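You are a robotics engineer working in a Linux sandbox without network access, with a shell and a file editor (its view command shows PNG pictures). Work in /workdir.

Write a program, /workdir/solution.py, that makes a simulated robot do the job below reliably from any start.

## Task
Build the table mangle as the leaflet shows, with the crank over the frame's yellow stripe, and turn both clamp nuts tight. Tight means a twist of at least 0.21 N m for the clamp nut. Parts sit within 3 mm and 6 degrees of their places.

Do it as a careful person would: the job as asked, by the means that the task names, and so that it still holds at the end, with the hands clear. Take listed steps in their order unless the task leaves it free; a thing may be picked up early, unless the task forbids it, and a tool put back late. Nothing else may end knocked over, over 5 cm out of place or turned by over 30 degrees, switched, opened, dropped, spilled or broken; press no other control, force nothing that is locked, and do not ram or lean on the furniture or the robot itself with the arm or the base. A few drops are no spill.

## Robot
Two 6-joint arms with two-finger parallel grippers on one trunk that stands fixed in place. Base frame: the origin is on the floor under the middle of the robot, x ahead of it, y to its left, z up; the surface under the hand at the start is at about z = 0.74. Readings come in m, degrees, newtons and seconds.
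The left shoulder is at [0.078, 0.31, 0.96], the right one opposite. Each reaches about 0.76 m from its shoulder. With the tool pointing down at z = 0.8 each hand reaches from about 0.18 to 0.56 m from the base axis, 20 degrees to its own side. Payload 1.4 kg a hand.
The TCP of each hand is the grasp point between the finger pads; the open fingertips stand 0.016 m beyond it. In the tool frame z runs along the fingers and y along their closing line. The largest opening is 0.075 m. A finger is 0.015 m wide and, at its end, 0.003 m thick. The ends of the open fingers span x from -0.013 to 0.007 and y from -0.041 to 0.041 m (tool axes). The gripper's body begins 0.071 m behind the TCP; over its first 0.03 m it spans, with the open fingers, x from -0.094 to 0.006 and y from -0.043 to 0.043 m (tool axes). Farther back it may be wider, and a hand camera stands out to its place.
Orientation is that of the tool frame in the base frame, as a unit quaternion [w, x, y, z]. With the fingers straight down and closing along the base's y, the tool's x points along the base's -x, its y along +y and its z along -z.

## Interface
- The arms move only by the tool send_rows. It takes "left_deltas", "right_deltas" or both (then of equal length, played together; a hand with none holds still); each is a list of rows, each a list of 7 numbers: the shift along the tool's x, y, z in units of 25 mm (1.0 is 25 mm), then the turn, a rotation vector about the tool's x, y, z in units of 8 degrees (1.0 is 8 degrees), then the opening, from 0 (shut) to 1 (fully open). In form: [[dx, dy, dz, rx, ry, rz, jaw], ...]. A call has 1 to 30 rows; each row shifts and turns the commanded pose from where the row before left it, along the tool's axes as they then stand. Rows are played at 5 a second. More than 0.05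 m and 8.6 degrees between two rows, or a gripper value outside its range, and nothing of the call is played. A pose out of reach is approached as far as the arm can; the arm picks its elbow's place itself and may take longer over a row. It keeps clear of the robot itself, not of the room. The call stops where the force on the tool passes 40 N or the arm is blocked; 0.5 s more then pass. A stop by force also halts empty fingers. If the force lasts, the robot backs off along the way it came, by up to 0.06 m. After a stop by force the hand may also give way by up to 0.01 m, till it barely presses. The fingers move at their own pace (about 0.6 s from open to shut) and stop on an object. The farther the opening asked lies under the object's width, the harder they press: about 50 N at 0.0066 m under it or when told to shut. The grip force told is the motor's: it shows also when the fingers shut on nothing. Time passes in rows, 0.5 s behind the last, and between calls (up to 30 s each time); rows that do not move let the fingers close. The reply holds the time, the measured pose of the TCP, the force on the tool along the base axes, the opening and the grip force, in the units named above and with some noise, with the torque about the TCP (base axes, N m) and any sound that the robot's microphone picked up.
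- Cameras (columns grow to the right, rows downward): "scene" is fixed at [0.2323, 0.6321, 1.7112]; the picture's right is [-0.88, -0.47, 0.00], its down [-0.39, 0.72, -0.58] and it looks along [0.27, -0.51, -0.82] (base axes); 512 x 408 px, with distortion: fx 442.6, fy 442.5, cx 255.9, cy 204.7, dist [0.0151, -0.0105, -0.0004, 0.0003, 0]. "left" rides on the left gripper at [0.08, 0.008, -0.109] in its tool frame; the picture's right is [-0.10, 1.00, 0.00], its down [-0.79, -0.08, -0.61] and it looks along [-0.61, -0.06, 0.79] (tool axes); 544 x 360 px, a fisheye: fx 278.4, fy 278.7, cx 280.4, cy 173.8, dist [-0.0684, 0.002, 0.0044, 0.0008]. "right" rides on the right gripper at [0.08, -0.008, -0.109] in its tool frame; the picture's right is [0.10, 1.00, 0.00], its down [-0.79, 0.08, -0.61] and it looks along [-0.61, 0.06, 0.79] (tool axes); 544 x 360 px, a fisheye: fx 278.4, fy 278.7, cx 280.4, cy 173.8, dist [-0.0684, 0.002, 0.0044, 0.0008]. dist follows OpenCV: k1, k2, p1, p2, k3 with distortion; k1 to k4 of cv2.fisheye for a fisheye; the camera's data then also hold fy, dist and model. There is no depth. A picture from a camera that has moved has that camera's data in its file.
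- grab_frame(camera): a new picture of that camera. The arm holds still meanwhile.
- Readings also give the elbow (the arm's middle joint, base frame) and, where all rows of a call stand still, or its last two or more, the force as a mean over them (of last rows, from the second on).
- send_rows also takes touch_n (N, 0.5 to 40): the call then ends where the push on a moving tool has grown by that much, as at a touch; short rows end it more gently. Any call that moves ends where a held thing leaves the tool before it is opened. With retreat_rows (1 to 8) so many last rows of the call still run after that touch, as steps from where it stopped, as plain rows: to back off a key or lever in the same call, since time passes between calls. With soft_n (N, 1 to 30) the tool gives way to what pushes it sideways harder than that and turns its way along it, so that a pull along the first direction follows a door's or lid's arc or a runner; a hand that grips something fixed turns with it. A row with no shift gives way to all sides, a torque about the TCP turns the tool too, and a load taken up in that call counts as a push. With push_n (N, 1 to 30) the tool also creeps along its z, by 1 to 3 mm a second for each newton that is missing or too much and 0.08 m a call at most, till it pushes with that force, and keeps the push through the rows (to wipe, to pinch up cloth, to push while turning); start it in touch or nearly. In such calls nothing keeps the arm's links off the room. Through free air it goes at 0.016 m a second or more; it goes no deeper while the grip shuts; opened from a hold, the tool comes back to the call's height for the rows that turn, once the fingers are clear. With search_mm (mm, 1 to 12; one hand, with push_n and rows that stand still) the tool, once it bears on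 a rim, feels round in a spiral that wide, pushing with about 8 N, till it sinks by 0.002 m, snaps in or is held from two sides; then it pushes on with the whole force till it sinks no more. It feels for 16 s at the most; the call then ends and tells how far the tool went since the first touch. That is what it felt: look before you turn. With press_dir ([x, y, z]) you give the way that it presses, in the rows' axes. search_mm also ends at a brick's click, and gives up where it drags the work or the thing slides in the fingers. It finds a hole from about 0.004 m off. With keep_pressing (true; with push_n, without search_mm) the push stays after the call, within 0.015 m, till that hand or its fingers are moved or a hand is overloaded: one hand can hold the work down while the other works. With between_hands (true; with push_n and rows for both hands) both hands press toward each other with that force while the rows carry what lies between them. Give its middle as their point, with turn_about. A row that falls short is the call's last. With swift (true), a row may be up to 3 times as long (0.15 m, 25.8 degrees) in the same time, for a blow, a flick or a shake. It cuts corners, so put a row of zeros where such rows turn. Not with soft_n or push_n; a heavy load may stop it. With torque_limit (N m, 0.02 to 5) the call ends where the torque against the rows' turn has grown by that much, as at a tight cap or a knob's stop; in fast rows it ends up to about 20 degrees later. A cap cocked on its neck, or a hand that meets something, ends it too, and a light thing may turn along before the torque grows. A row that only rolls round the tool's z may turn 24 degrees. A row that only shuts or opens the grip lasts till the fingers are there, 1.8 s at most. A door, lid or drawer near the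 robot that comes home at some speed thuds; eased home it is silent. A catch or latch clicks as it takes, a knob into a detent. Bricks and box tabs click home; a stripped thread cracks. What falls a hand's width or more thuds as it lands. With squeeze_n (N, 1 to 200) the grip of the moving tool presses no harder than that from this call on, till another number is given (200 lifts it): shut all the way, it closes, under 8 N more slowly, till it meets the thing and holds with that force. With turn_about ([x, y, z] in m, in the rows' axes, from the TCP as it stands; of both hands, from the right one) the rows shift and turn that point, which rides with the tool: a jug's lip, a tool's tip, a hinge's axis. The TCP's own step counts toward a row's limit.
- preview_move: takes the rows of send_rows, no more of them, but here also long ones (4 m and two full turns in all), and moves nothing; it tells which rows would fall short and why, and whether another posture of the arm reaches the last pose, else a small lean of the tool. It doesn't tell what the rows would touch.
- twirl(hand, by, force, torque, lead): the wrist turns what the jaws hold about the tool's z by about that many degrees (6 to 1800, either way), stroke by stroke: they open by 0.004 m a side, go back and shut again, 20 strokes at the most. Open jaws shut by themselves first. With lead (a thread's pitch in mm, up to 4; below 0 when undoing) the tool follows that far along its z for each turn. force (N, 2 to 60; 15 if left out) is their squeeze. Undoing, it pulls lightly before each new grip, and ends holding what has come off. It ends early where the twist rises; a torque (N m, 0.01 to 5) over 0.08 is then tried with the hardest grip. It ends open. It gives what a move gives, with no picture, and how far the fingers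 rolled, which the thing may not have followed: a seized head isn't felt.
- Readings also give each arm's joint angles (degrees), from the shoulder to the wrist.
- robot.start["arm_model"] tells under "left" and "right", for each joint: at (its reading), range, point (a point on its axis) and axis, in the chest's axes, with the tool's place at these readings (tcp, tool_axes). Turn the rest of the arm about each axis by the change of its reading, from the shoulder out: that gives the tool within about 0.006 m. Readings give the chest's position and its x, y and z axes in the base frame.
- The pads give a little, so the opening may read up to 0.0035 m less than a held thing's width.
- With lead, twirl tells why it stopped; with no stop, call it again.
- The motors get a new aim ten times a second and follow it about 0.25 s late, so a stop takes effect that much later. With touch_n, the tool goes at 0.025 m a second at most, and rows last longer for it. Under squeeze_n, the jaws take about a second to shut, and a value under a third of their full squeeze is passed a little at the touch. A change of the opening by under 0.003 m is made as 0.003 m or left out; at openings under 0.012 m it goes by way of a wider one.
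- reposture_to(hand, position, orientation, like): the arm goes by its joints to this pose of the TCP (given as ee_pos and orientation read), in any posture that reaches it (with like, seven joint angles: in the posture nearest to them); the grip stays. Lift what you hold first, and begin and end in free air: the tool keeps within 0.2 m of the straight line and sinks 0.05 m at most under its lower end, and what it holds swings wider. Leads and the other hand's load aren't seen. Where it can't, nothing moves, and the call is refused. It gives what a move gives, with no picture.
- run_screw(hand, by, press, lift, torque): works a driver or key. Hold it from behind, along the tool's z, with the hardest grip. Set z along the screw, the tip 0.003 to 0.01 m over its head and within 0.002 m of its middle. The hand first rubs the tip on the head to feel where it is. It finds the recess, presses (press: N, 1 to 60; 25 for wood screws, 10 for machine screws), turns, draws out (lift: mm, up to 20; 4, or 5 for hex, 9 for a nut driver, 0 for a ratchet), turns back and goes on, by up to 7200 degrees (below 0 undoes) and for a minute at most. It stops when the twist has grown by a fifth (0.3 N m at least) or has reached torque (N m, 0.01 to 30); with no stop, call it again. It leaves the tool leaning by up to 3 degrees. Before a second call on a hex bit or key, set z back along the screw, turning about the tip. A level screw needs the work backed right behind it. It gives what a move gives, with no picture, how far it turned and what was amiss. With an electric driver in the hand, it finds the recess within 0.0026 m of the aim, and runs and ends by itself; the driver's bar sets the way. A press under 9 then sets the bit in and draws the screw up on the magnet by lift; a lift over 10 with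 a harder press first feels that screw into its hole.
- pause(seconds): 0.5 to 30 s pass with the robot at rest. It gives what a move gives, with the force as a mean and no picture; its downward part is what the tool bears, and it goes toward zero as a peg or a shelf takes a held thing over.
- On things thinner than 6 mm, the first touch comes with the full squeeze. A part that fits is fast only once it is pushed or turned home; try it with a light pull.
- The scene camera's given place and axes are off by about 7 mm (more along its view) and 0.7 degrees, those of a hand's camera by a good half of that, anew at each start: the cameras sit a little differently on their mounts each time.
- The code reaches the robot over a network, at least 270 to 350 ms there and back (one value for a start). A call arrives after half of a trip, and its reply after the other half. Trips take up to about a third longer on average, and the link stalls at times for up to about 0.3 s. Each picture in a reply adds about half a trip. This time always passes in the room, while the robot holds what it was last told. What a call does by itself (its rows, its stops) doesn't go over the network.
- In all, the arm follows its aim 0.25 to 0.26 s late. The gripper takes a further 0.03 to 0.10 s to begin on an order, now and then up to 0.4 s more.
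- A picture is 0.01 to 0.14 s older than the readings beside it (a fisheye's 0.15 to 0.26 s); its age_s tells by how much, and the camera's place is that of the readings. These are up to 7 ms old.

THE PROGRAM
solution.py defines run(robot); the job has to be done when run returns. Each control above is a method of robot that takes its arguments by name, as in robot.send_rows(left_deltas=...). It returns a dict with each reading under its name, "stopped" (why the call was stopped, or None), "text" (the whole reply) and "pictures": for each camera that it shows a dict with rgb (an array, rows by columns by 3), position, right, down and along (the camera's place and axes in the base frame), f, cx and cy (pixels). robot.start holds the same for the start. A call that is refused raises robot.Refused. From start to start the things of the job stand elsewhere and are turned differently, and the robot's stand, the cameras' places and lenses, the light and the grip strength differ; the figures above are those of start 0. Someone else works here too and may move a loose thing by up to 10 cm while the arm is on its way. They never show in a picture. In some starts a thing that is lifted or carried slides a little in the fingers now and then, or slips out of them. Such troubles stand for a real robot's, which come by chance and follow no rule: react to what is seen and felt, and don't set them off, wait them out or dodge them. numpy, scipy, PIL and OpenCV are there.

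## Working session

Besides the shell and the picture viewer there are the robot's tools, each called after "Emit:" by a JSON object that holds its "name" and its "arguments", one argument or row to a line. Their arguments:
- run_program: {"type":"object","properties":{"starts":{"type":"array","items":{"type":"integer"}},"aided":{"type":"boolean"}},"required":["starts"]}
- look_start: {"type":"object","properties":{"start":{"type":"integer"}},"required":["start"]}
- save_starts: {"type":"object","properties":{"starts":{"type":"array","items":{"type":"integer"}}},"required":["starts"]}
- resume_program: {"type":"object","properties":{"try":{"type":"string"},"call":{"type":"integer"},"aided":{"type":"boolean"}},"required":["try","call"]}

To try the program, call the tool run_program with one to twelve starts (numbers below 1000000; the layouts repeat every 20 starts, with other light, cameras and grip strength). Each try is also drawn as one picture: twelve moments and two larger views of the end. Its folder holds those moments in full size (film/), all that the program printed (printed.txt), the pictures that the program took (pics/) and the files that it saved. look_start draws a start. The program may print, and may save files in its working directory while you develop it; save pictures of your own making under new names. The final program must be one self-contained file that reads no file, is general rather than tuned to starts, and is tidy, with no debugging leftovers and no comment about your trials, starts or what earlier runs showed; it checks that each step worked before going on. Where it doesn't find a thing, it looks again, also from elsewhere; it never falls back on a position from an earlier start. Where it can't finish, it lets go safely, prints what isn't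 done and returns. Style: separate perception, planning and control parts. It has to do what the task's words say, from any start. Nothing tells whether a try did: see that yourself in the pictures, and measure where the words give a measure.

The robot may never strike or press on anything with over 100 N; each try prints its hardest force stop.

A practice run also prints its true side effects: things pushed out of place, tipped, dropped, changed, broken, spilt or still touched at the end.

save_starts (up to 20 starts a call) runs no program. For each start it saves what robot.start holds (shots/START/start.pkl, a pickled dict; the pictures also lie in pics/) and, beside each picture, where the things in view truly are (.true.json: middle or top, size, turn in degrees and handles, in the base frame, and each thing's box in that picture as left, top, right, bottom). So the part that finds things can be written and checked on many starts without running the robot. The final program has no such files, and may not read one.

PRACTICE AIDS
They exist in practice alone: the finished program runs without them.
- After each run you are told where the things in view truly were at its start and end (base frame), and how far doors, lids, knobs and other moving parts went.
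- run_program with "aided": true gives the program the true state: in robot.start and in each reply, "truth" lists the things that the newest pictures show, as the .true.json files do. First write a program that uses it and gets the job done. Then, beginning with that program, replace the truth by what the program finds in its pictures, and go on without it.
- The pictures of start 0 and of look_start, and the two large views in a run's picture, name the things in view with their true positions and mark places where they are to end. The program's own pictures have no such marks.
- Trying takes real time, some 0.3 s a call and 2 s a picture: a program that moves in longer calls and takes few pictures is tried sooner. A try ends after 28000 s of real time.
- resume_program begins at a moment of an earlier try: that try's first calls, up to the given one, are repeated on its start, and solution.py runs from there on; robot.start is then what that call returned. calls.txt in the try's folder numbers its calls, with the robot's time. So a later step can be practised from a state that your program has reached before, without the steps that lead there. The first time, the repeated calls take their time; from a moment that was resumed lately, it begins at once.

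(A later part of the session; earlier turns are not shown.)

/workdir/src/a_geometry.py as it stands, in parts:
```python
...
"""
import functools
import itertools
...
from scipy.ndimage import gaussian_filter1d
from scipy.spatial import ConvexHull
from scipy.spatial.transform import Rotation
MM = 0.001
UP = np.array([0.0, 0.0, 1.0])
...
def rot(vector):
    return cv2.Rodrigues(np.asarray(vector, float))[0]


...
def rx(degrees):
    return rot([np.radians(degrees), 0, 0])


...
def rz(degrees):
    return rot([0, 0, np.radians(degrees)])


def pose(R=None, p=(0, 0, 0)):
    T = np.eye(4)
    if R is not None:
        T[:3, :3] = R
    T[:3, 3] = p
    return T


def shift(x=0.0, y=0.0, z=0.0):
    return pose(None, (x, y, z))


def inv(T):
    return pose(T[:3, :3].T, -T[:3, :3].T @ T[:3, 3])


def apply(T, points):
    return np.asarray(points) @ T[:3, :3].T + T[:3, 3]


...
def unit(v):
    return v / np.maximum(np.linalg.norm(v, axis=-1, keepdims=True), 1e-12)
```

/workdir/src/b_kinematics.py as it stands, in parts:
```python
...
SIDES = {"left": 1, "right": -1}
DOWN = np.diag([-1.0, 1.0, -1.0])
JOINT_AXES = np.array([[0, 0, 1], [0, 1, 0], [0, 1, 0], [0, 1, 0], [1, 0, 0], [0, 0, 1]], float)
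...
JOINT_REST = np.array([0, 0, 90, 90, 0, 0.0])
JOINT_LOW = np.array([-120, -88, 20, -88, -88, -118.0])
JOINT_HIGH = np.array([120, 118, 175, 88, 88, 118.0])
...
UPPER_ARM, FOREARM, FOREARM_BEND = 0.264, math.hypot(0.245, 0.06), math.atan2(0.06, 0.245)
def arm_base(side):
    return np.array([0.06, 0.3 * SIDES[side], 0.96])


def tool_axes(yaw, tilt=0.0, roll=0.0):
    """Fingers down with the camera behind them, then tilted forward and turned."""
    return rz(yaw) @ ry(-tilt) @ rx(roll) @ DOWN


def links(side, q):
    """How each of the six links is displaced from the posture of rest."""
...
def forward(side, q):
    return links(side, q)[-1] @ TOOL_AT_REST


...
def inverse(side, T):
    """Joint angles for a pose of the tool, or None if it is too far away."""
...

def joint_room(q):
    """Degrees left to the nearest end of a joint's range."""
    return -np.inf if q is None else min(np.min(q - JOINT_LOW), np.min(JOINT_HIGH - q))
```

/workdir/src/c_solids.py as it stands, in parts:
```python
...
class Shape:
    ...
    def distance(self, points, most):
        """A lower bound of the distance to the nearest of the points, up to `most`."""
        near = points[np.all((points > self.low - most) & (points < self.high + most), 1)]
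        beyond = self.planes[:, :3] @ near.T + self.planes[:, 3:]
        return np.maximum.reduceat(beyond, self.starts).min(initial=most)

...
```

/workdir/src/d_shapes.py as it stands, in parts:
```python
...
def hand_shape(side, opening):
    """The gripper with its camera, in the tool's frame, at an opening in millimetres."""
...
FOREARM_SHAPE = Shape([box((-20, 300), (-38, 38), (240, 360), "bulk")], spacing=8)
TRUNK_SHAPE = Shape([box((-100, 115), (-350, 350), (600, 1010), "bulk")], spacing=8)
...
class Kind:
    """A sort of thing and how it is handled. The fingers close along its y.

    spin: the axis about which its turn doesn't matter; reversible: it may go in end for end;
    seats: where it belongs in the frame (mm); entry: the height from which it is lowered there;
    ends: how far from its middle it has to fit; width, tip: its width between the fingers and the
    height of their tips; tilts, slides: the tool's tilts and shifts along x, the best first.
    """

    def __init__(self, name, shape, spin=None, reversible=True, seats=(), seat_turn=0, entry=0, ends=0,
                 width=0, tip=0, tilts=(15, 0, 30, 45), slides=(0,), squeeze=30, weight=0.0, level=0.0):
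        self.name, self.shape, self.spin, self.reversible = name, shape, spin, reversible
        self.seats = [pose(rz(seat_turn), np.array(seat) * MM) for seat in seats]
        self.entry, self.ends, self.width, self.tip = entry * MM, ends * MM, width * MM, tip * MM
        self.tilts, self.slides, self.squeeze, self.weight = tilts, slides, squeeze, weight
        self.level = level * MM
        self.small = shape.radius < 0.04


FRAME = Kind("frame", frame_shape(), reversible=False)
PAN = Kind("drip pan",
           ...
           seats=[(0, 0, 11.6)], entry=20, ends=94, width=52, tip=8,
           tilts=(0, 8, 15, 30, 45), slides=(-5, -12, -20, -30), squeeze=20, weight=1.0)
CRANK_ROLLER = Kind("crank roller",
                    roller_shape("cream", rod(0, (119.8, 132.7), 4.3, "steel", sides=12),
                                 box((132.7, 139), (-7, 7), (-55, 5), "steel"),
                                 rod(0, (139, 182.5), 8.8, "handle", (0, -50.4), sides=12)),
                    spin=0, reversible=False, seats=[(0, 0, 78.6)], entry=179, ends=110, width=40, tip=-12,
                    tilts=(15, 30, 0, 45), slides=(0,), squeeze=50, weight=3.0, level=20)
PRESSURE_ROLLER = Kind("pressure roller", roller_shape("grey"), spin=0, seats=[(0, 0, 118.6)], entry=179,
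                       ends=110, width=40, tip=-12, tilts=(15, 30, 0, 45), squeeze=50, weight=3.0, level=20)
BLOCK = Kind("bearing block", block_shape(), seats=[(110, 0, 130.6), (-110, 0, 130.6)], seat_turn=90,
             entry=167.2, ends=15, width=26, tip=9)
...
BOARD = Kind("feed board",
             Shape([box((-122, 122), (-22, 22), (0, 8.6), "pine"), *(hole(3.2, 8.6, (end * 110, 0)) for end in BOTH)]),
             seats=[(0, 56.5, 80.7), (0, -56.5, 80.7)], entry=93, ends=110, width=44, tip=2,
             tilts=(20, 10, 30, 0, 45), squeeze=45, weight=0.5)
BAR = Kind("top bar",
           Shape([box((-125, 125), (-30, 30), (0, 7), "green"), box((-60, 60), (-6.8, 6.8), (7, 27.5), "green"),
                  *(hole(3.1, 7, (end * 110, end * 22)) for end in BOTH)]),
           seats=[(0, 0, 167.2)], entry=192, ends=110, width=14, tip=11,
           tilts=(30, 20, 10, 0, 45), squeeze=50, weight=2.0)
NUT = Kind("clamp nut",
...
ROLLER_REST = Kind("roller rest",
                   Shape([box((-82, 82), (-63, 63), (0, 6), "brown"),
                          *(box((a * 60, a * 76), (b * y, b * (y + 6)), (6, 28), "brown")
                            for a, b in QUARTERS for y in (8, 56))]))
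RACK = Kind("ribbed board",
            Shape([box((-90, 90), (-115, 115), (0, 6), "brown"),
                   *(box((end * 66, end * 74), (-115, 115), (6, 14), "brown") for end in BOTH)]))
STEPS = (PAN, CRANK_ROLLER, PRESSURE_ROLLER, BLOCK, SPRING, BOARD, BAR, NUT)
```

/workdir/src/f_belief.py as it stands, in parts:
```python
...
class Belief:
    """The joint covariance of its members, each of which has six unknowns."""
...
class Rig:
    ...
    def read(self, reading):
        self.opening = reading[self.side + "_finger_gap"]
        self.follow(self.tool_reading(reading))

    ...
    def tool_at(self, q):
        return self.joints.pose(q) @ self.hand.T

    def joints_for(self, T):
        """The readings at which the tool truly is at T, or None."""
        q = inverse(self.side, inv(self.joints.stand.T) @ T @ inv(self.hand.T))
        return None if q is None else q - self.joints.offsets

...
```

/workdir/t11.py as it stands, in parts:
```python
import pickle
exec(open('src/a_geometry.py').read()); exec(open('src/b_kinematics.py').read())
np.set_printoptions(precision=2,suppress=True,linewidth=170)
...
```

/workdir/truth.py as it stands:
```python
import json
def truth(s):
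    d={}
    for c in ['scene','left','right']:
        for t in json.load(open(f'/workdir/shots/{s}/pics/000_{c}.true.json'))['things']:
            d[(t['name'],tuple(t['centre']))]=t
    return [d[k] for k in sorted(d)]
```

View /workdir/v/a.png

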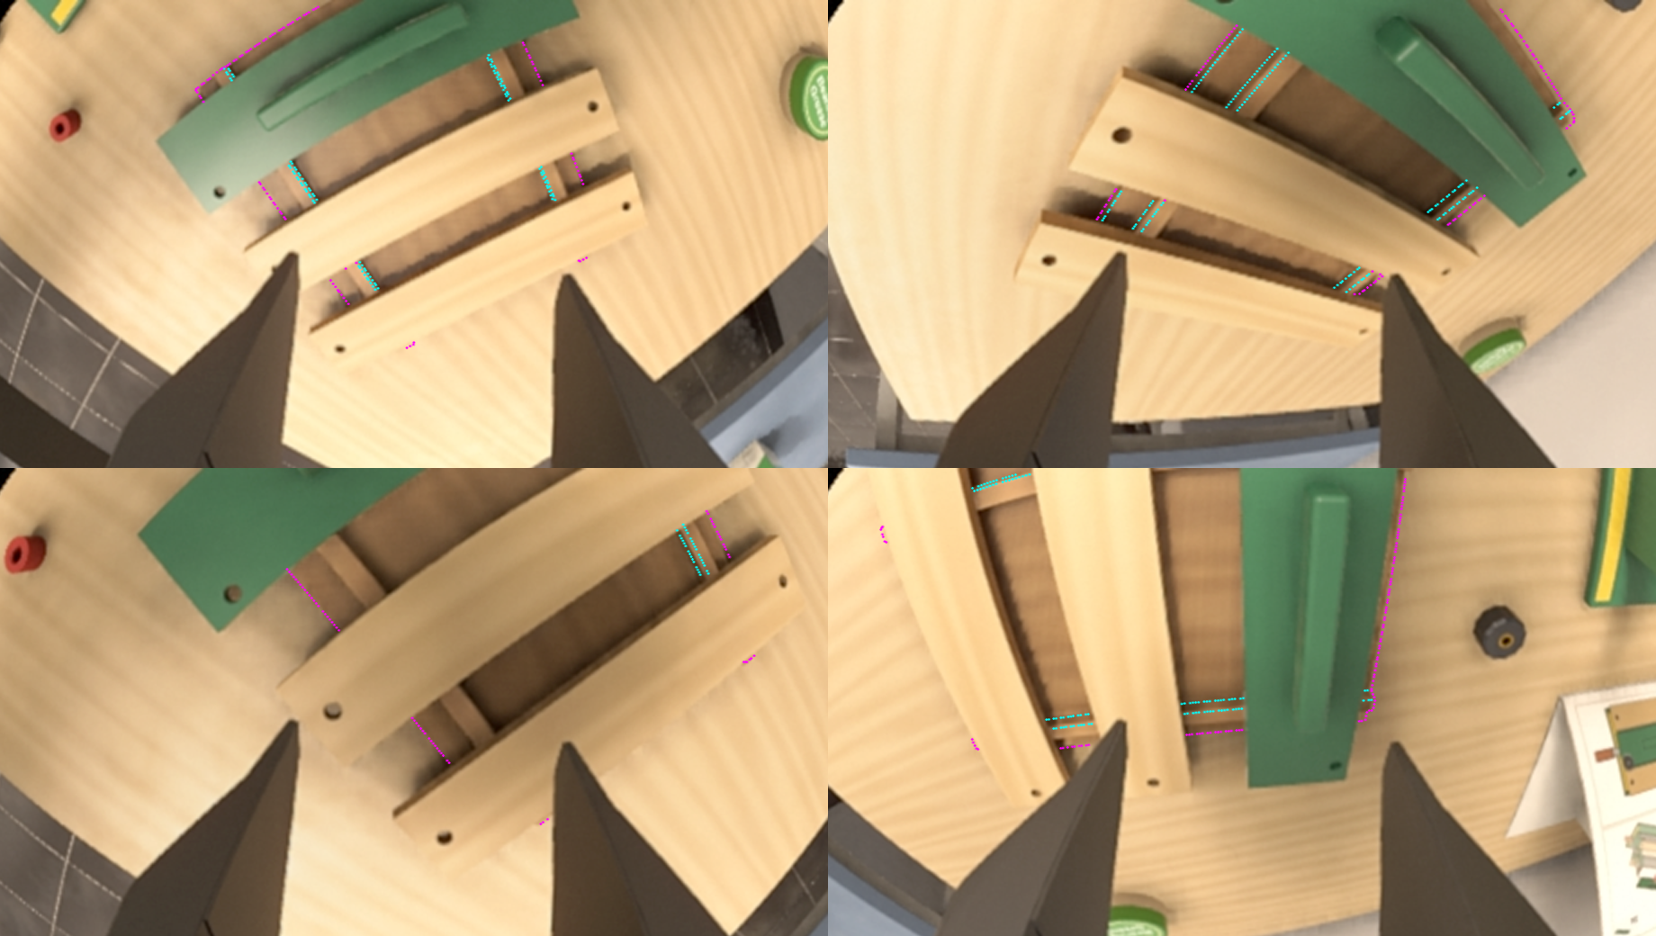

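```bash
cd /workdir; python - <<'E'
s=open('src/d_shapes.py').read()
s=s.replace("tilts, slides: the tool's tilts and shifts along x, the best first.","styles: the tool's tilts and shifts along x, the best first.")
s=s.replace("tilts=(15, 0, 30, 45), slides=(0,), squeeze=30, weight=0.0, level=0.0):","styles=((15, 0), (30, 0), (0, 0), (45, 0)), squeeze=30, weight=0.0, level=0.0):")
s=s.replace("self.tilts, self.slides, self.squeeze, self.weight = tilts, slides, squeeze, weight","self.styles, self.squeeze, self.weight = styles, squeeze, weight")
s=s.replace("tilts=(0, 8, 15, 30, 45), slides=(-5, -12, -20, -30), squeeze=20","styles=((0, 4), (8, 18), (15, 30), (30, 0), (45, 0), (45, -30)), squeeze=20")
s=s.replace("tilts=(15, 30, 0, 45), slides=(0,), squeeze=50","styles=LONG_STYLES, squeeze=50").replace("tilts=(15, 30, 0, 45), squeeze=50","styles=LONG_STYLES, squeeze=50")
s=s.replace("tilts=(20, 10, 30, 0, 45), squeeze=45","styles=((20, 0), (10, 0), (30, 0), (30, -20), (45, 0), (0, 0), (45, -30)), squeeze=45")
s=s.replace("tilts=(30, 20, 10, 0, 45), squeeze=50","styles=LONG_STYLES, squeeze=50")
s=s.replace('FRAME = Kind(','LONG_STYLES = ((25, 0), (15, 0), (35, 0), (0, 0), (45, 0), (45, -20))\nFRAME = Kind(')
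open('src/d_shapes.py','w').write(s)
s=open('src/b_kinematics.py').read()
a=s.index("def joint_room")
s=s[:a]+'''def joint_room(q):
    """Degrees left to the nearest end of a joint's range, or millimetres to the end of the reach."""
    if q is None:
        return -math.inf
    slack = (UPPER_ARM + FOREARM) / MM * (1 - math.cos((math.radians(q[2]) - FOREARM_BEND) / 2))
    return min(np.min(q - JOINT_LOW), np.min(JOINT_HIGH - q), slack)


'''
s=s.replace("JOINT_LOW = np.array([-120, -88, 20,","JOINT_LOW = np.array([-120, -88, 0,")
s=s.replace("DOWN = np.diag","TABLE = 0.74\nDOWN = np.diag")
open('src/b_kinematics.py','w').write(s)
E
cat > src/h_planning.py <<'E'
# ======================================================================================
# Planning: free room and paths
# ======================================================================================

def separation(a, A, b, B, most):
    """A lower bound of the distance between two shapes at their poses, up to `most`."""
    T = inv(B) @ A
    middle = apply(T, a.middle)
    if np.linalg.norm(middle - np.clip(middle, b.low, b.high)) > a.radius + most:
        return most
    return min(b.distance(apply(T, a.probes), most), a.distance(apply(inv(T), b.probes), most))


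def hand_bodies(side, H, opening):
    return [(shape, H) for shape in hand_shape(side, round(opening / MM))]


def arm_bodies(rig, q, opening):
    return hand_bodies(rig.side, rig.tool_at(q), opening) + [(FOREARM_SHAPE, links(rig.side, q)[2])]


class Room:
    """What is in the way: shapes at their poses, the table, and tall things of unknown shape."""

    def __init__(self, ground, obstacles):
        self.ground, self.obstacles = ground, list(obstacles)

    def plus(self, obstacles):
        return Room(self.ground, self.obstacles + list(obstacles))

    def clearance(self, movers, most, need=-1.0):
        """The least distance from the movers to anything; the search ends below `need`."""
        for shape, T in movers:
            points = apply(T, shape.corners)
            most = min(most, points[:, 2].min() - TABLE + 3 * MM, self.ground.from_tall(points))
            if shape is not FOREARM_SHAPE:
                most = separation(shape, T, TRUNK_SHAPE, np.eye(4), most)
            for other, place in self.obstacles:
                if most < need:
                    return most
                most = separation(shape, T, other, place, max(most, 0)) if most > 0 else min(
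                    most, separation(shape, T, other, place, 0))
        return most


def plan_path(rig, room, goal, opening, load=None):
    """Joint angles from where the arm is to the goal, by way of raised poses where need be.

    load: the shape in the hand and its pose there. Returns None if no way is found."""
    def clearance(q, most, need):
        movers = arm_bodies(rig, q, opening)
        return room.clearance(movers + ([(load[0], movers[0][1] @ load[1])] if load else []), most, need)

    def length(a, b):
        return np.linalg.norm((a - b) * [8, 8, 8, 4, 4, 3]) * MM

    nodes = [rig.joints.q, goal]
    at_ends = [clearance(q, 0.03, -1) - MM for q in nodes]

    def passable(a, b):
        shares = np.linspace(0, 1, int(length(a, b) / 0.012) + 3)[1:-1]
        for share in shares[np.argsort(np.arange(len(shares)) % 5, kind="stable")]:
            q = a + share * (b - a)
            need = min(0.022, *(at_end + 0.1 * length(q, end) for at_end, end in zip(at_ends, nodes)))
            if clearance(q, need + MM, need) < need:
                return False
        return True

    random, known = np.random.default_rng(0), {}
    for batch in (0, 16, 30, 60, 100):
        for _ in range(batch):
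            share = np.clip(random.uniform(-0.3, 1.3), 0, 1)
            q = nodes[0] + share * (goal - nodes[0]) + random.normal(size=6) * [5, 0, 0, 0, 4, 8] * batch / 30
            T = forward(rig.side, q)
            inward = unit((arm_base(rig.side) - T[:3, 3]) * [1, 1, 0])
            lean = rot(np.cross(UP, inward) * random.uniform(0, 0.4) * random.integers(2))
            place = T[:3, 3] + inward * random.uniform(-0.02, 0.12) + UP * random.uniform(0, 1.08 - min(T[2, 3], 1.04))
            q = inverse(rig.side, pose(lean @ T[:3, :3], place))
            if joint_room(q) > 4 and clearance(q, 0.026, 0.025) >= 0.025:
                nodes.append(q)
        cost = np.array([[length(a, b) ** 1.1 + 0.03 if known.get((i, j), True) else 0
                          for j, b in enumerate(nodes)] for i, a in enumerate(nodes)])
        for _ in range(4 * len(nodes)):
            before = dijkstra(cost, indices=0, return_predecessors=True)[1]
            if before[1] < 0:
                break
            way = [1]
            while way[0] != 0:
                way.insert(0, before[way[0]])
            for i, j in zip(way, way[1:]):
                if (i, j) not in known:
                    known[i, j] = known[j, i] = passable(nodes[i], nodes[j])
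                if not known[i, j]:
                    cost[i, j] = cost[j, i] = 0
                    break
            else:
                return [nodes[i] for i in way]
    return None


# ======================================================================================
# Planning: which hand takes a part how, and where it is set down on the way
# ======================================================================================

PLAY_TO_TAKE, PLAY_TO_LEAVE = 16 * MM, 5 * MM
HOVER = 45 * MM
Transfer = collections.namedtuple("Transfer", "cost rig take leave site")


def upright(kind, T):
    """The pose of a thing with a roller's turn about its axis left out."""
    if kind.spin != 0:
        return T
    across = unit(np.cross(UP, T[:3, 0]))
    return pose(np.c_[T[:3, 0], across, np.cross(T[:3, 0], across)], T[:3, 3])


@functools.cache
def variants(kind):
    """Turns that leave a part the same, each with a cost."""
    flips = range(0, 360, 15) if kind.spin == 2 else (0, 180) if kind.reversible else (0,)
    leans = (0, 12, -12, 25, -25) if kind.spin == 0 else (0,)
    return [(abs(lean) / 15, pose(rz(flip) @ rx(lean))) for flip in flips for lean in leans]


def hold_at(point, tilt, yaw=0.0):
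    """The tool's pose with its fingertips at the height of the point and their pads over it."""
    pads = (5.5 * math.cos(math.radians(tilt)) + 7 * math.sin(math.radians(tilt))) * MM
    return pose(tool_axes(yaw, tilt), point + pads * UP) @ shift(MM, 0, -10 * MM)


@functools.cache
def holds(kind):
    """The tool's poses on a part, each with a cost."""
    return [(0.4 * rank, pose(rz(flip)) @ hold_at(np.array([slide * MM, 0, kind.tip]), tilt))
            for rank, (tilt, slide) in enumerate(kind.styles) for flip in ((0,) if kind.reversible else (0, 180))]


def strain(rig, poses):
    """A cost that grows as the poses come near the limits of the arm."""
    spare = math.inf
    for H in poses:
        spare = min(spare, joint_room(rig.joints_for(H)))
        if spare < 7:
            return math.inf
    return (22 / spare) ** 2


class Site:
    """A pose of a part at which a hand comes down on it, or with it, from a height."""

    def __init__(self, kind, T, room, rise=HOVER, play=PLAY_TO_TAKE, need=3 * MM):
        self.kind, self.T, self.room = kind, T, room
        self.rise, self.play, self.need = rise, play, need
        self.known = {}

    def best(self, rig, hold):
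        """The cost and the tool's pose of the best way for this arm with that hold."""
        if (rig, hold) not in self.known:
            self.known[rig, hold] = self.search(rig, holds(self.kind)[hold][1])
        return self.known[rig, hold]

    def search(self, rig, hold):
        best, ways = (math.inf, None), []
        if np.linalg.norm(self.T[:3, 3] - arm_base(rig.side)) > 0.8:
            return best
        for cost, turn in variants(self.kind):
            H = upright(self.kind, self.T) @ turn @ hold
            cost += strain(rig, [shift(z=self.rise) @ H, H])
            if cost < math.inf:
                ways.append((cost + (rig.joints_for(H)[5] / 120) ** 2, H))
        for cost, H in sorted(ways, key=lambda way: way[0]):
            if cost < best[0]:
                movers = [body for height in np.linspace(0, self.rise, int(self.rise / 0.025) + 2)
                          for body in hand_bodies(rig.side, shift(z=height) @ H, self.kind.width + self.play)]
                movers.append((FOREARM_SHAPE, links(rig.side, rig.joints_for(H))[2]))
                spare = self.room.clearance(movers, self.need + 6 * MM, self.need) - self.need
                cost += 3 * (1 - spare / (6 * MM)) ** 2
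                if spare >= 0 and cost < best[0]:
                    best = (cost, H)
        return best

    def rigs(self, rigs):
        return [rig for rig in rigs if any(self.best(rig, k)[1] is not None for k in range(len(holds(self.kind))))]


def seat_site(kind, frame, seat, room):
    rise = kind.entry - seat[2, 3] + 8 * MM
    return Site(kind, frame @ seat, room, rise, PLAY_TO_LEAVE, need=-7 * MM if kind is BOARD else -1.5 * MM)


def direct(rigs, source, target):
    """The best single transfer between two sites, or None."""
    best = None
    for (k, (cost, _)), rig in itertools.product(enumerate(holds(source.kind)), rigs):
        first, second = sorted((source, target), key=lambda site: -len(site.known))
        if cost + first.best(rig, k)[0] < (best.cost if best else math.inf):
            cost += first.best(rig, k)[0] + second.best(rig, k)[0]
            if cost < (best.cost if best else math.inf):
                best = Transfer(cost, rig, source.best(rig, k)[1], target.best(rig, k)[1], target)
    return best


def free_spots(kind, room, keep_off=()):
    """Poses in which a part could lie on the table, clear of everything."""
    spare = room.ground.spare(room.obstacles + list(keep_off))
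    places = np.mgrid[0.2:0.66:0.025, -0.65:0.66:0.025].reshape(2, -1).T
    yaws = (0,) if kind.spin == 2 else range(0, 180 if kind.reversible else 360, 45 if kind.small else 15)
    outline = kind.shape.probes[::max(1, len(kind.shape.probes) // 120)]
    spots = []
    for yaw in yaws:
        for roll in ((78, -78) if kind is CRANK_ROLLER else (0,)):
            points = places[:, None] + (outline @ (rz(yaw) @ rx(roll)).T)[:, :2]
            free = room.ground.lookup(spare, points).min(1) > (0.022 if kind.small else 0.018)
            spots += [pose(rz(yaw), (*place, TABLE + kind.level)) for place in places[free] if roll >= 0]
    return spots


def ranked(spots, givers, takers, near):
    """Spots in the order in which both sets of arms are likely to reach them with ease."""
    def stretch(T, rigs):
        return min(abs(np.linalg.norm((T[:3, 3] - arm_base(rig.side))[:2]) - 0.34) for rig in rigs)

    random = np.random.default_rng(0)
    return sorted(spots, key=lambda T: stretch(T, givers) ** 2 + stretch(T, takers) ** 2
                  + 0.01 * np.linalg.norm(T[:3, 3] - near) + 0.002 * random.random())


def by_way_of(rigs, source, targets, room, spots, patience=150):
    """The best two transfers by way of one of the spots, or None."""
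    givers, takers = source.rigs(rigs), [rig for target in targets for rig in target.rigs(rigs)]
    ways = []
    if givers and takers:
        for T in ranked(spots, givers, takers, source.T[:3, 3])[:patience]:
            spot = Site(source.kind, T, room)
            first = direct(givers, source, spot)
            ways += [[first, last] for last in (first and direct(takers, spot, t) for t in targets) if last]
            if len(ways) >= 8:
                break
    return min(ways, key=lambda way: way[0].cost + way[1].cost, default=None)


def plan_route(rigs, source, targets, later=None, keep_off=()):
    """Transfers that bring a part to one of the targets, or None.

    With `later`, the room as it will be by then, the last one starts from a spot off `keep_off`."""
    kind, room = source.kind, source.room
    ways = [] if later else [[way] for way in (direct(rigs, source, target) for target in targets) if way]
    best = min(ways, key=lambda way: way[0].cost, default=None)
    if best and best[0].cost < 12:
        return best
    later = later or room
    spots = free_spots(kind, later, keep_off)
    way = by_way_of(rigs, source, targets, later, spots)
    if way and (not best or way[0].cost + way[1].cost + 5 < best[0].cost):
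        return way
    if best or not source.rigs(rigs):
        return best
    takers = [rig for target in targets for rig in target.rigs(rigs)]
    for T in ranked(free_spots(kind, room), source.rigs(rigs), takers or rigs, source.T[:3, 3])[:40]:
        first = direct(rigs, source, Site(kind, T, room))
        way = first and by_way_of(rigs, first.site, targets, later, spots, patience=25)
        if way:
            return [first, *way]
    return None


E
python - <<'E'
s=open('/workdir/src/a_geometry.py').read()
s=s.replace("import functools","import collections\nimport functools").replace("from scipy.spatial import ConvexHull","from scipy.sparse.csgraph import dijkstra\nfrom scipy.spatial import ConvexHull")
open('/workdir/src/a_geometry.py','w').write(s)
E
cat > src/g_survey.py <<'E'
# ======================================================================================
# Perception: a map of the table, and finding things on it
# ======================================================================================

class Ground:
    """Maps, in cells on the plane of the table, of where the table is and where tall things stand."""

    CELL, CORNER, CELLS = 0.004, np.array([0.1, -0.9]), (225, 450)

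    def __init__(self, table, tall):
        self.table = table
        self.tall_distance = self.distances(~tall)

    @classmethod
    def distances(cls, free):
        return cv2.distanceTransform(free.astype("u1"), cv2.DIST_L2, 5) * cls.CELL

    @classmethod
    def lookup(cls, image, points):
        cells = np.clip(((points[..., :2] - cls.CORNER) / cls.CELL).astype(int), 0, np.array(cls.CELLS) - 1)
        return image[cells[..., 0], cells[..., 1]]

    @classmethod
    def footprint(cls, bodies):
        taken = np.zeros(cls.CELLS, "u1")
        for shape, T in bodies:
            for solid in shape.solids:
                cells = (apply(T, solid.points)[:, :2] - cls.CORNER) / cls.CELL
                cv2.fillConvexPoly(taken, cv2.convexHull(cells[:, ::-1].astype("i4")), 1)
        return taken > 0

    def spare(self, bodies):
        """How far each cell is from the bodies and from the end of the bare table."""
        return self.distances(self.table & ~self.footprint(bodies))

    def from_tall(self, points):
        return self.lookup(self.tall_distance, points[points[:, 2] < TABLE + 0.3]).min(initial=1.0)


E
cat > off.py <<'E'
from lib import *
from truth import truth
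KINDS={k.name:k for k in (*STEPS,FRAME,ROLLER_REST,RACK)}; KINDS['mangle frame']=FRAME; KINDS['mangle top bar']=BAR
def from_truth(t):
    k=KINDS.get(t['name']); c=np.array(t['centre'],float); R=rz(t['yaw'])
    if k is None: return None,None
    if k in(RACK,ROLLER_REST): return k,pose(R@rz(90),[*c[:2],.74])
    if k is CRANK_ROLLER: R=R@rx(-t['tilt']); return k,pose(R,c-R@[.0325,0,-.0196])
    if k is PRESSURE_ROLLER: return k,pose(R,c)
    if k is BLOCK: R=R@rz(90)
    return k,pose(R,c-[0,0,(k.shape.high[2])/2])
def fake_ground(F):
    X,Y=np.mgrid[:Ground.CELLS[0],:Ground.CELLS[1]]*Ground.CELL+Ground.CORNER[:,None,None]; x,y=F[:2,3]
    tall=(X>x+.17)&(abs(Y-y)<.23)
    return Ground((X>x-.28)&(abs(Y-y)<.62)&(X<x+.3)&~tall,tall)
def world(s):
    d=pickle.load(open(f'shots/{s}/start.pkl','rb')); B=Belief(); rigs=[Rig(B,x,d) for x in SIDES]
    L=[from_truth(t) for t in truth(s)]; L=[l for l in L if l[0]]
    F=[T for k,T in L if k is FRAME][0]
    return rigs,L,F,fake_ground(F)
E
cat > p1.py <<'E'
from off import *
rigs,L,F,g=world(12); g=fake_ground(shift(.6,0,0))
for x,y in((.38,0),(.41,0),(.44,0),(.41,-.06),(.44,-.06),(.41,.06)):
    F=pose(rz(-90),(x,y,.74)); obs=[(FRAME.shape,F)]; print('frame',x,y); t0=time.time()
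    for k in STEPS:
        for seat in k.seats:
            S=seat_site(k,F,seat,Room(g,obs)); print('  ',k.name[:12].ljust(12),(F@seat)[:2,3],' | '.join(r.side[0]+' '+' '.join(f'{min(S.best(r,h)[0],99):.1f}'.replace('99.0','-') for h in range(len(holds(k)))) for r in rigs))
        obs+=[(k.shape,F@s) for s in k.seats]
    print(time.time()-t0)
E
python p1.py
```

```text
frame 0.38 0
   drip pan     [0.38 0.  ] l 0.6 0.7 1.1 0.4 - - | r 0.6 0.7 1.1 0.4 - -
   crank roller [0.38 0.  ] l 3.5 - - - 0.4 - 2.2 - 0.3 - 2.1 - | r - 3.5 - - - 0.4 - 2.2 - 0.3 - 2.0
   pressure rol [0.38 0.  ] l 0.6 1.1 0.4 2.2 0.3 0.4 | r 0.6 1.1 0.4 2.2 0.3 0.4
   bearing bloc [ 0.38 -0.11] l - 2.0 - 1.0 | r 0.8 0.6 3.4 0.8
   bearing bloc [0.38 0.11] l 0.8 0.6 3.4 0.8 | r - 2.0 - 1.0
   rubber sprin [ 0.38 -0.11] l - 0.7 - 0.5 | r 0.6 0.3 2.7 0.3
   rubber sprin [0.38 0.11] l 0.6 0.3 2.7 0.3 | r - 0.7 - 0.5
   feed board   [0.44 0.  ] l 0.8 1.2 1.1 1.1 - - - | r 0.8 1.2 1.1 1.1 - - -
   feed board   [ 0.32 -0.  ] l 0.5 0.5 0.9 0.9 - 0.9 - | r 0.5 0.5 0.9 0.9 - 0.9 -
   top bar      [0.38 0.  ] l 0.9 2.8 0.5 - 0.4 0.4 | r 0.9 2.8 0.5 - 0.4 0.4
   clamp nut    [ 0.4  -0.11] l - 0.5 - 0.1 | r 0.7 0.2 4.1 0.2
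   clamp nut    [0.36 0.11] l 0.5 0.3 2.8 0.3 | r - 0.3 - 0.1
0.6312351226806641
frame 0.41 0
   drip pan     [0.41 0.  ] l 0.9 0.8 1.2 0.4 - - | r 0.9 0.8 1.2 0.4 - -
   crank roller [0.41 0.  ] l 3.7 - - - 0.5 - 2.2 - 0.4 - 2.2 - | r - 3.7 - - - 0.5 - 2.2 - 0.4 - 2.0
   pressure rol [0.41 0.  ] l 0.7 1.5 0.5 2.2 0.4 0.4 | r 0.7 1.4 0.5 2.2 0.4 0.4
   bearing bloc [ 0.41 -0.11] l - - - 0.9 | r 0.9 0.6 7.0 0.7
   bearing bloc [0.41 0.11] l 0.9 0.6 7.0 0.7 | r - - - 0.9
   rubber sprin [ 0.41 -0.11] l - 1.2 - 0.5 | r 0.6 0.3 5.5 0.2
   rubber sprin [0.41 0.11] l 0.6 0.3 5.5 0.2 | r - 1.2 - 0.5
   feed board   [0.47 0.  ] l 1.0 4.4 1.1 1.1 - - - | r 1.0 4.4 1.1 1.1 - - -
   feed board   [ 0.35 -0.  ] l 0.6 0.6 0.9 0.9 - 1.1 - | r 0.6 0.6 0.9 0.9 - 1.1 -
   top bar      [0.41 0.  ] l 1.3 8.1 0.6 - 0.4 0.5 | r 1.3 8.1 0.6 - 0.4 0.5
   clamp nut    [ 0.43 -0.11] l - 2.4 - 0.1 | r 0.8 0.2 6.7 0.2
   clamp nut    [0.39 0.11] l 0.6 0.3 3.5 0.2 | r - 0.4 - 0.1
0.4869980812072754
frame 0.44 0
   drip pan     [0.44 0.  ] l 1.9 1.0 1.3 2.3 - - | r 1.9 1.0 1.3 0.5 - -
   crank roller [0.44 0.  ] l 4.0 - - - 0.6 - 2.3 - 0.4 - 2.4 - | r - 4.0 - - - 0.6 - 2.3 - 0.4 - 2.0
   pressure rol [0.44 0.  ] l 1.0 1.6 0.6 2.3 0.4 0.4 | r 1.0 1.5 0.6 2.3 0.4 0.4
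   bearing bloc [ 0.44 -0.11] l - - - 1.1 | r 1.0 0.6 - 0.7
   bearing bloc [0.44 0.11] l 1.0 0.6 - 0.7 | r - - - 1.1
   rubber sprin [ 0.44 -0.11] l - 3.0 - 0.6 | r 0.7 0.3 - 0.2
   rubber sprin [0.44 0.11] l 0.7 0.3 - 0.2 | r - 4.1 - 0.6
   feed board   [0.5 0. ] l 4.4 - 1.3 1.3 - - - | r 4.4 - 1.3 1.3 - - -
   feed board   [ 0.38 -0.  ] l 0.7 0.7 1.0 1.0 - 1.5 - | r 0.7 0.7 1.0 1.0 - 1.5 -
   top bar      [0.44 0.  ] l 2.5 - 0.8 - 0.5 0.5 | r 2.5 - 0.8 - 0.5 0.5
   clamp nut    [ 0.46 -0.11] l - - - 0.2 | r 1.1 0.2 - 0.1
   clamp nut    [0.42 0.11] l 0.7 0.3 5.1 0.2 | r - 0.9 - 0.1
0.42190003395080566
frame 0.41 -0.06
   drip pan     [ 0.41 -0.06] l - 5.6 1.7 - - - | r 0.6 0.7 1.1 0.5 - -
   crank roller [ 0.41 -0.06] l 3.9 - - - 0.5 - 2.7 - 0.3 - 2.1 - | r - 3.7 - - - 0.6 - 1.8 - 0.5 - 2.1
   pressure rol [ 0.41 -0.06] l 0.9 1.7 0.5 2.7 0.3 0.3 | r 0.8 1.2 0.6 1.8 0.5 0.5
   bearing bloc [ 0.41 -0.17] l - - - - | r 0.8 0.5 3.7 0.8
   bearing bloc [0.41 0.05] l 1.2 0.7 - 0.7 | r - 1.0 - 0.8
   rubber sprin [ 0.41 -0.17] l - - - 1.5 | r 0.5 0.2 2.9 0.3
   rubber sprin [0.41 0.05] l 0.9 0.3 - 0.2 | r 4.4 0.5 - 0.3
   feed board   [ 0.47 -0.06] l - - 1.3 1.2 - - - | r 0.9 1.2 1.2 1.2 - 3.5 -
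   feed board   [ 0.35 -0.06] l 0.6 0.8 0.9 0.9 - 4.1 - | r 0.6 0.6 1.0 1.0 - 0.8 -
   top bar      [ 0.41 -0.06] l 2.5 - 0.6 - 0.4 0.4 | r 1.2 2.8 0.8 - 0.6 0.6
   clamp nut    [ 0.43 -0.17] l - - - 0.3 | r 0.7 0.2 4.1 0.2
   clamp nut    [0.39 0.05] l 0.8 0.3 5.5 0.2 | r 3.1 0.3 - 0.1
0.43077921867370605
frame 0.44 -0.06
   drip pan     [ 0.44 -0.06] l - - - - - - | r 0.7 0.8 1.2 0.5 - -
   crank roller [ 0.44 -0.06] l 4.2 - - - 0.6 - 5.7 - 0.4 - 2.2 - | r - 3.9 - - - 0.7 - 2.0 - 0.5 - 2.1
   pressure rol [ 0.44 -0.06] l 1.4 2.4 0.6 5.7 0.4 0.4 | r 1.0 1.4 0.7 2.0 0.5 0.6
   bearing bloc [ 0.44 -0.17] l - - - - | r 0.8 0.5 9.2 0.7
   bearing bloc [0.44 0.05] l 1.5 0.7 - 0.7 | r - 1.1 - 0.8
   rubber sprin [ 0.44 -0.17] l - - - 3.2 | r 0.5 0.2 6.9 0.2
   rubber sprin [0.44 0.05] l 1.2 0.3 - 0.2 | r - 0.5 - 0.3
   feed board   [ 0.5  -0.06] l - - - 2.6 - - - | r 1.2 2.4 1.3 1.3 - - -
   feed board   [ 0.38 -0.06] l 0.7 1.1 0.9 0.9 - - - | r 0.7 0.6 1.0 1.0 - 0.9 -
   top bar      [ 0.44 -0.06] l - - 1.0 - 0.4 0.5 | r 1.8 7.4 1.0 - 0.7 0.7
   clamp nut    [ 0.46 -0.17] l - - - 1.1 | r 0.9 0.2 7.7 0.2
   clamp nut    [0.42 0.05] l 1.0 0.3 - 0.2 | r - 0.3 - 0.1
0.4097754955291748
frame 0.41 0.06
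   drip pan     [0.41 0.06] l 0.6 0.7 1.1 0.5 - - | r - 5.6 1.7 0.4 - -
   crank roller [0.41 0.06] l 3.7 - - - 0.6 - 1.8 - 0.5 - 2.5 - | r - 3.9 - - - 0.5 - 2.7 - 0.3 - 1.9
   pressure rol [0.41 0.06] l 0.8 1.2 0.6 1.8 0.5 0.5 | r 0.9 1.6 0.5 2.7 0.3 0.3
   bearing bloc [ 0.41 -0.05] l - 1.0 - 0.8 | r 1.2 0.7 - 0.7
   bearing bloc [0.41 0.17] l 0.8 0.5 3.7 0.8 | r - - - -
   rubber sprin [ 0.41 -0.05] l 4.9 0.5 - 0.3 | r 0.9 0.3 - 0.2
   rubber sprin [0.41 0.17] l 0.5 0.2 2.9 0.3 | r - - - 1.5
   feed board   [0.47 0.06] l 0.9 1.2 1.2 1.2 - 3.5 - | r - - 1.3 1.2 - - -
   feed board   [0.35 0.06] l 0.6 0.6 1.0 1.0 - 0.8 - | r 0.6 0.8 0.9 0.9 - 4.1 -
   top bar      [0.41 0.06] l 1.2 2.8 0.8 - 0.6 0.6 | r 2.5 - 0.6 - 0.4 0.4
   clamp nut    [ 0.43 -0.05] l - 0.4 - 0.1 | r 1.2 0.3 - 0.1
   clamp nut    [0.39 0.17] l 0.6 0.3 2.8 0.3 | r - - - 0.1
0.4494054317474365
```

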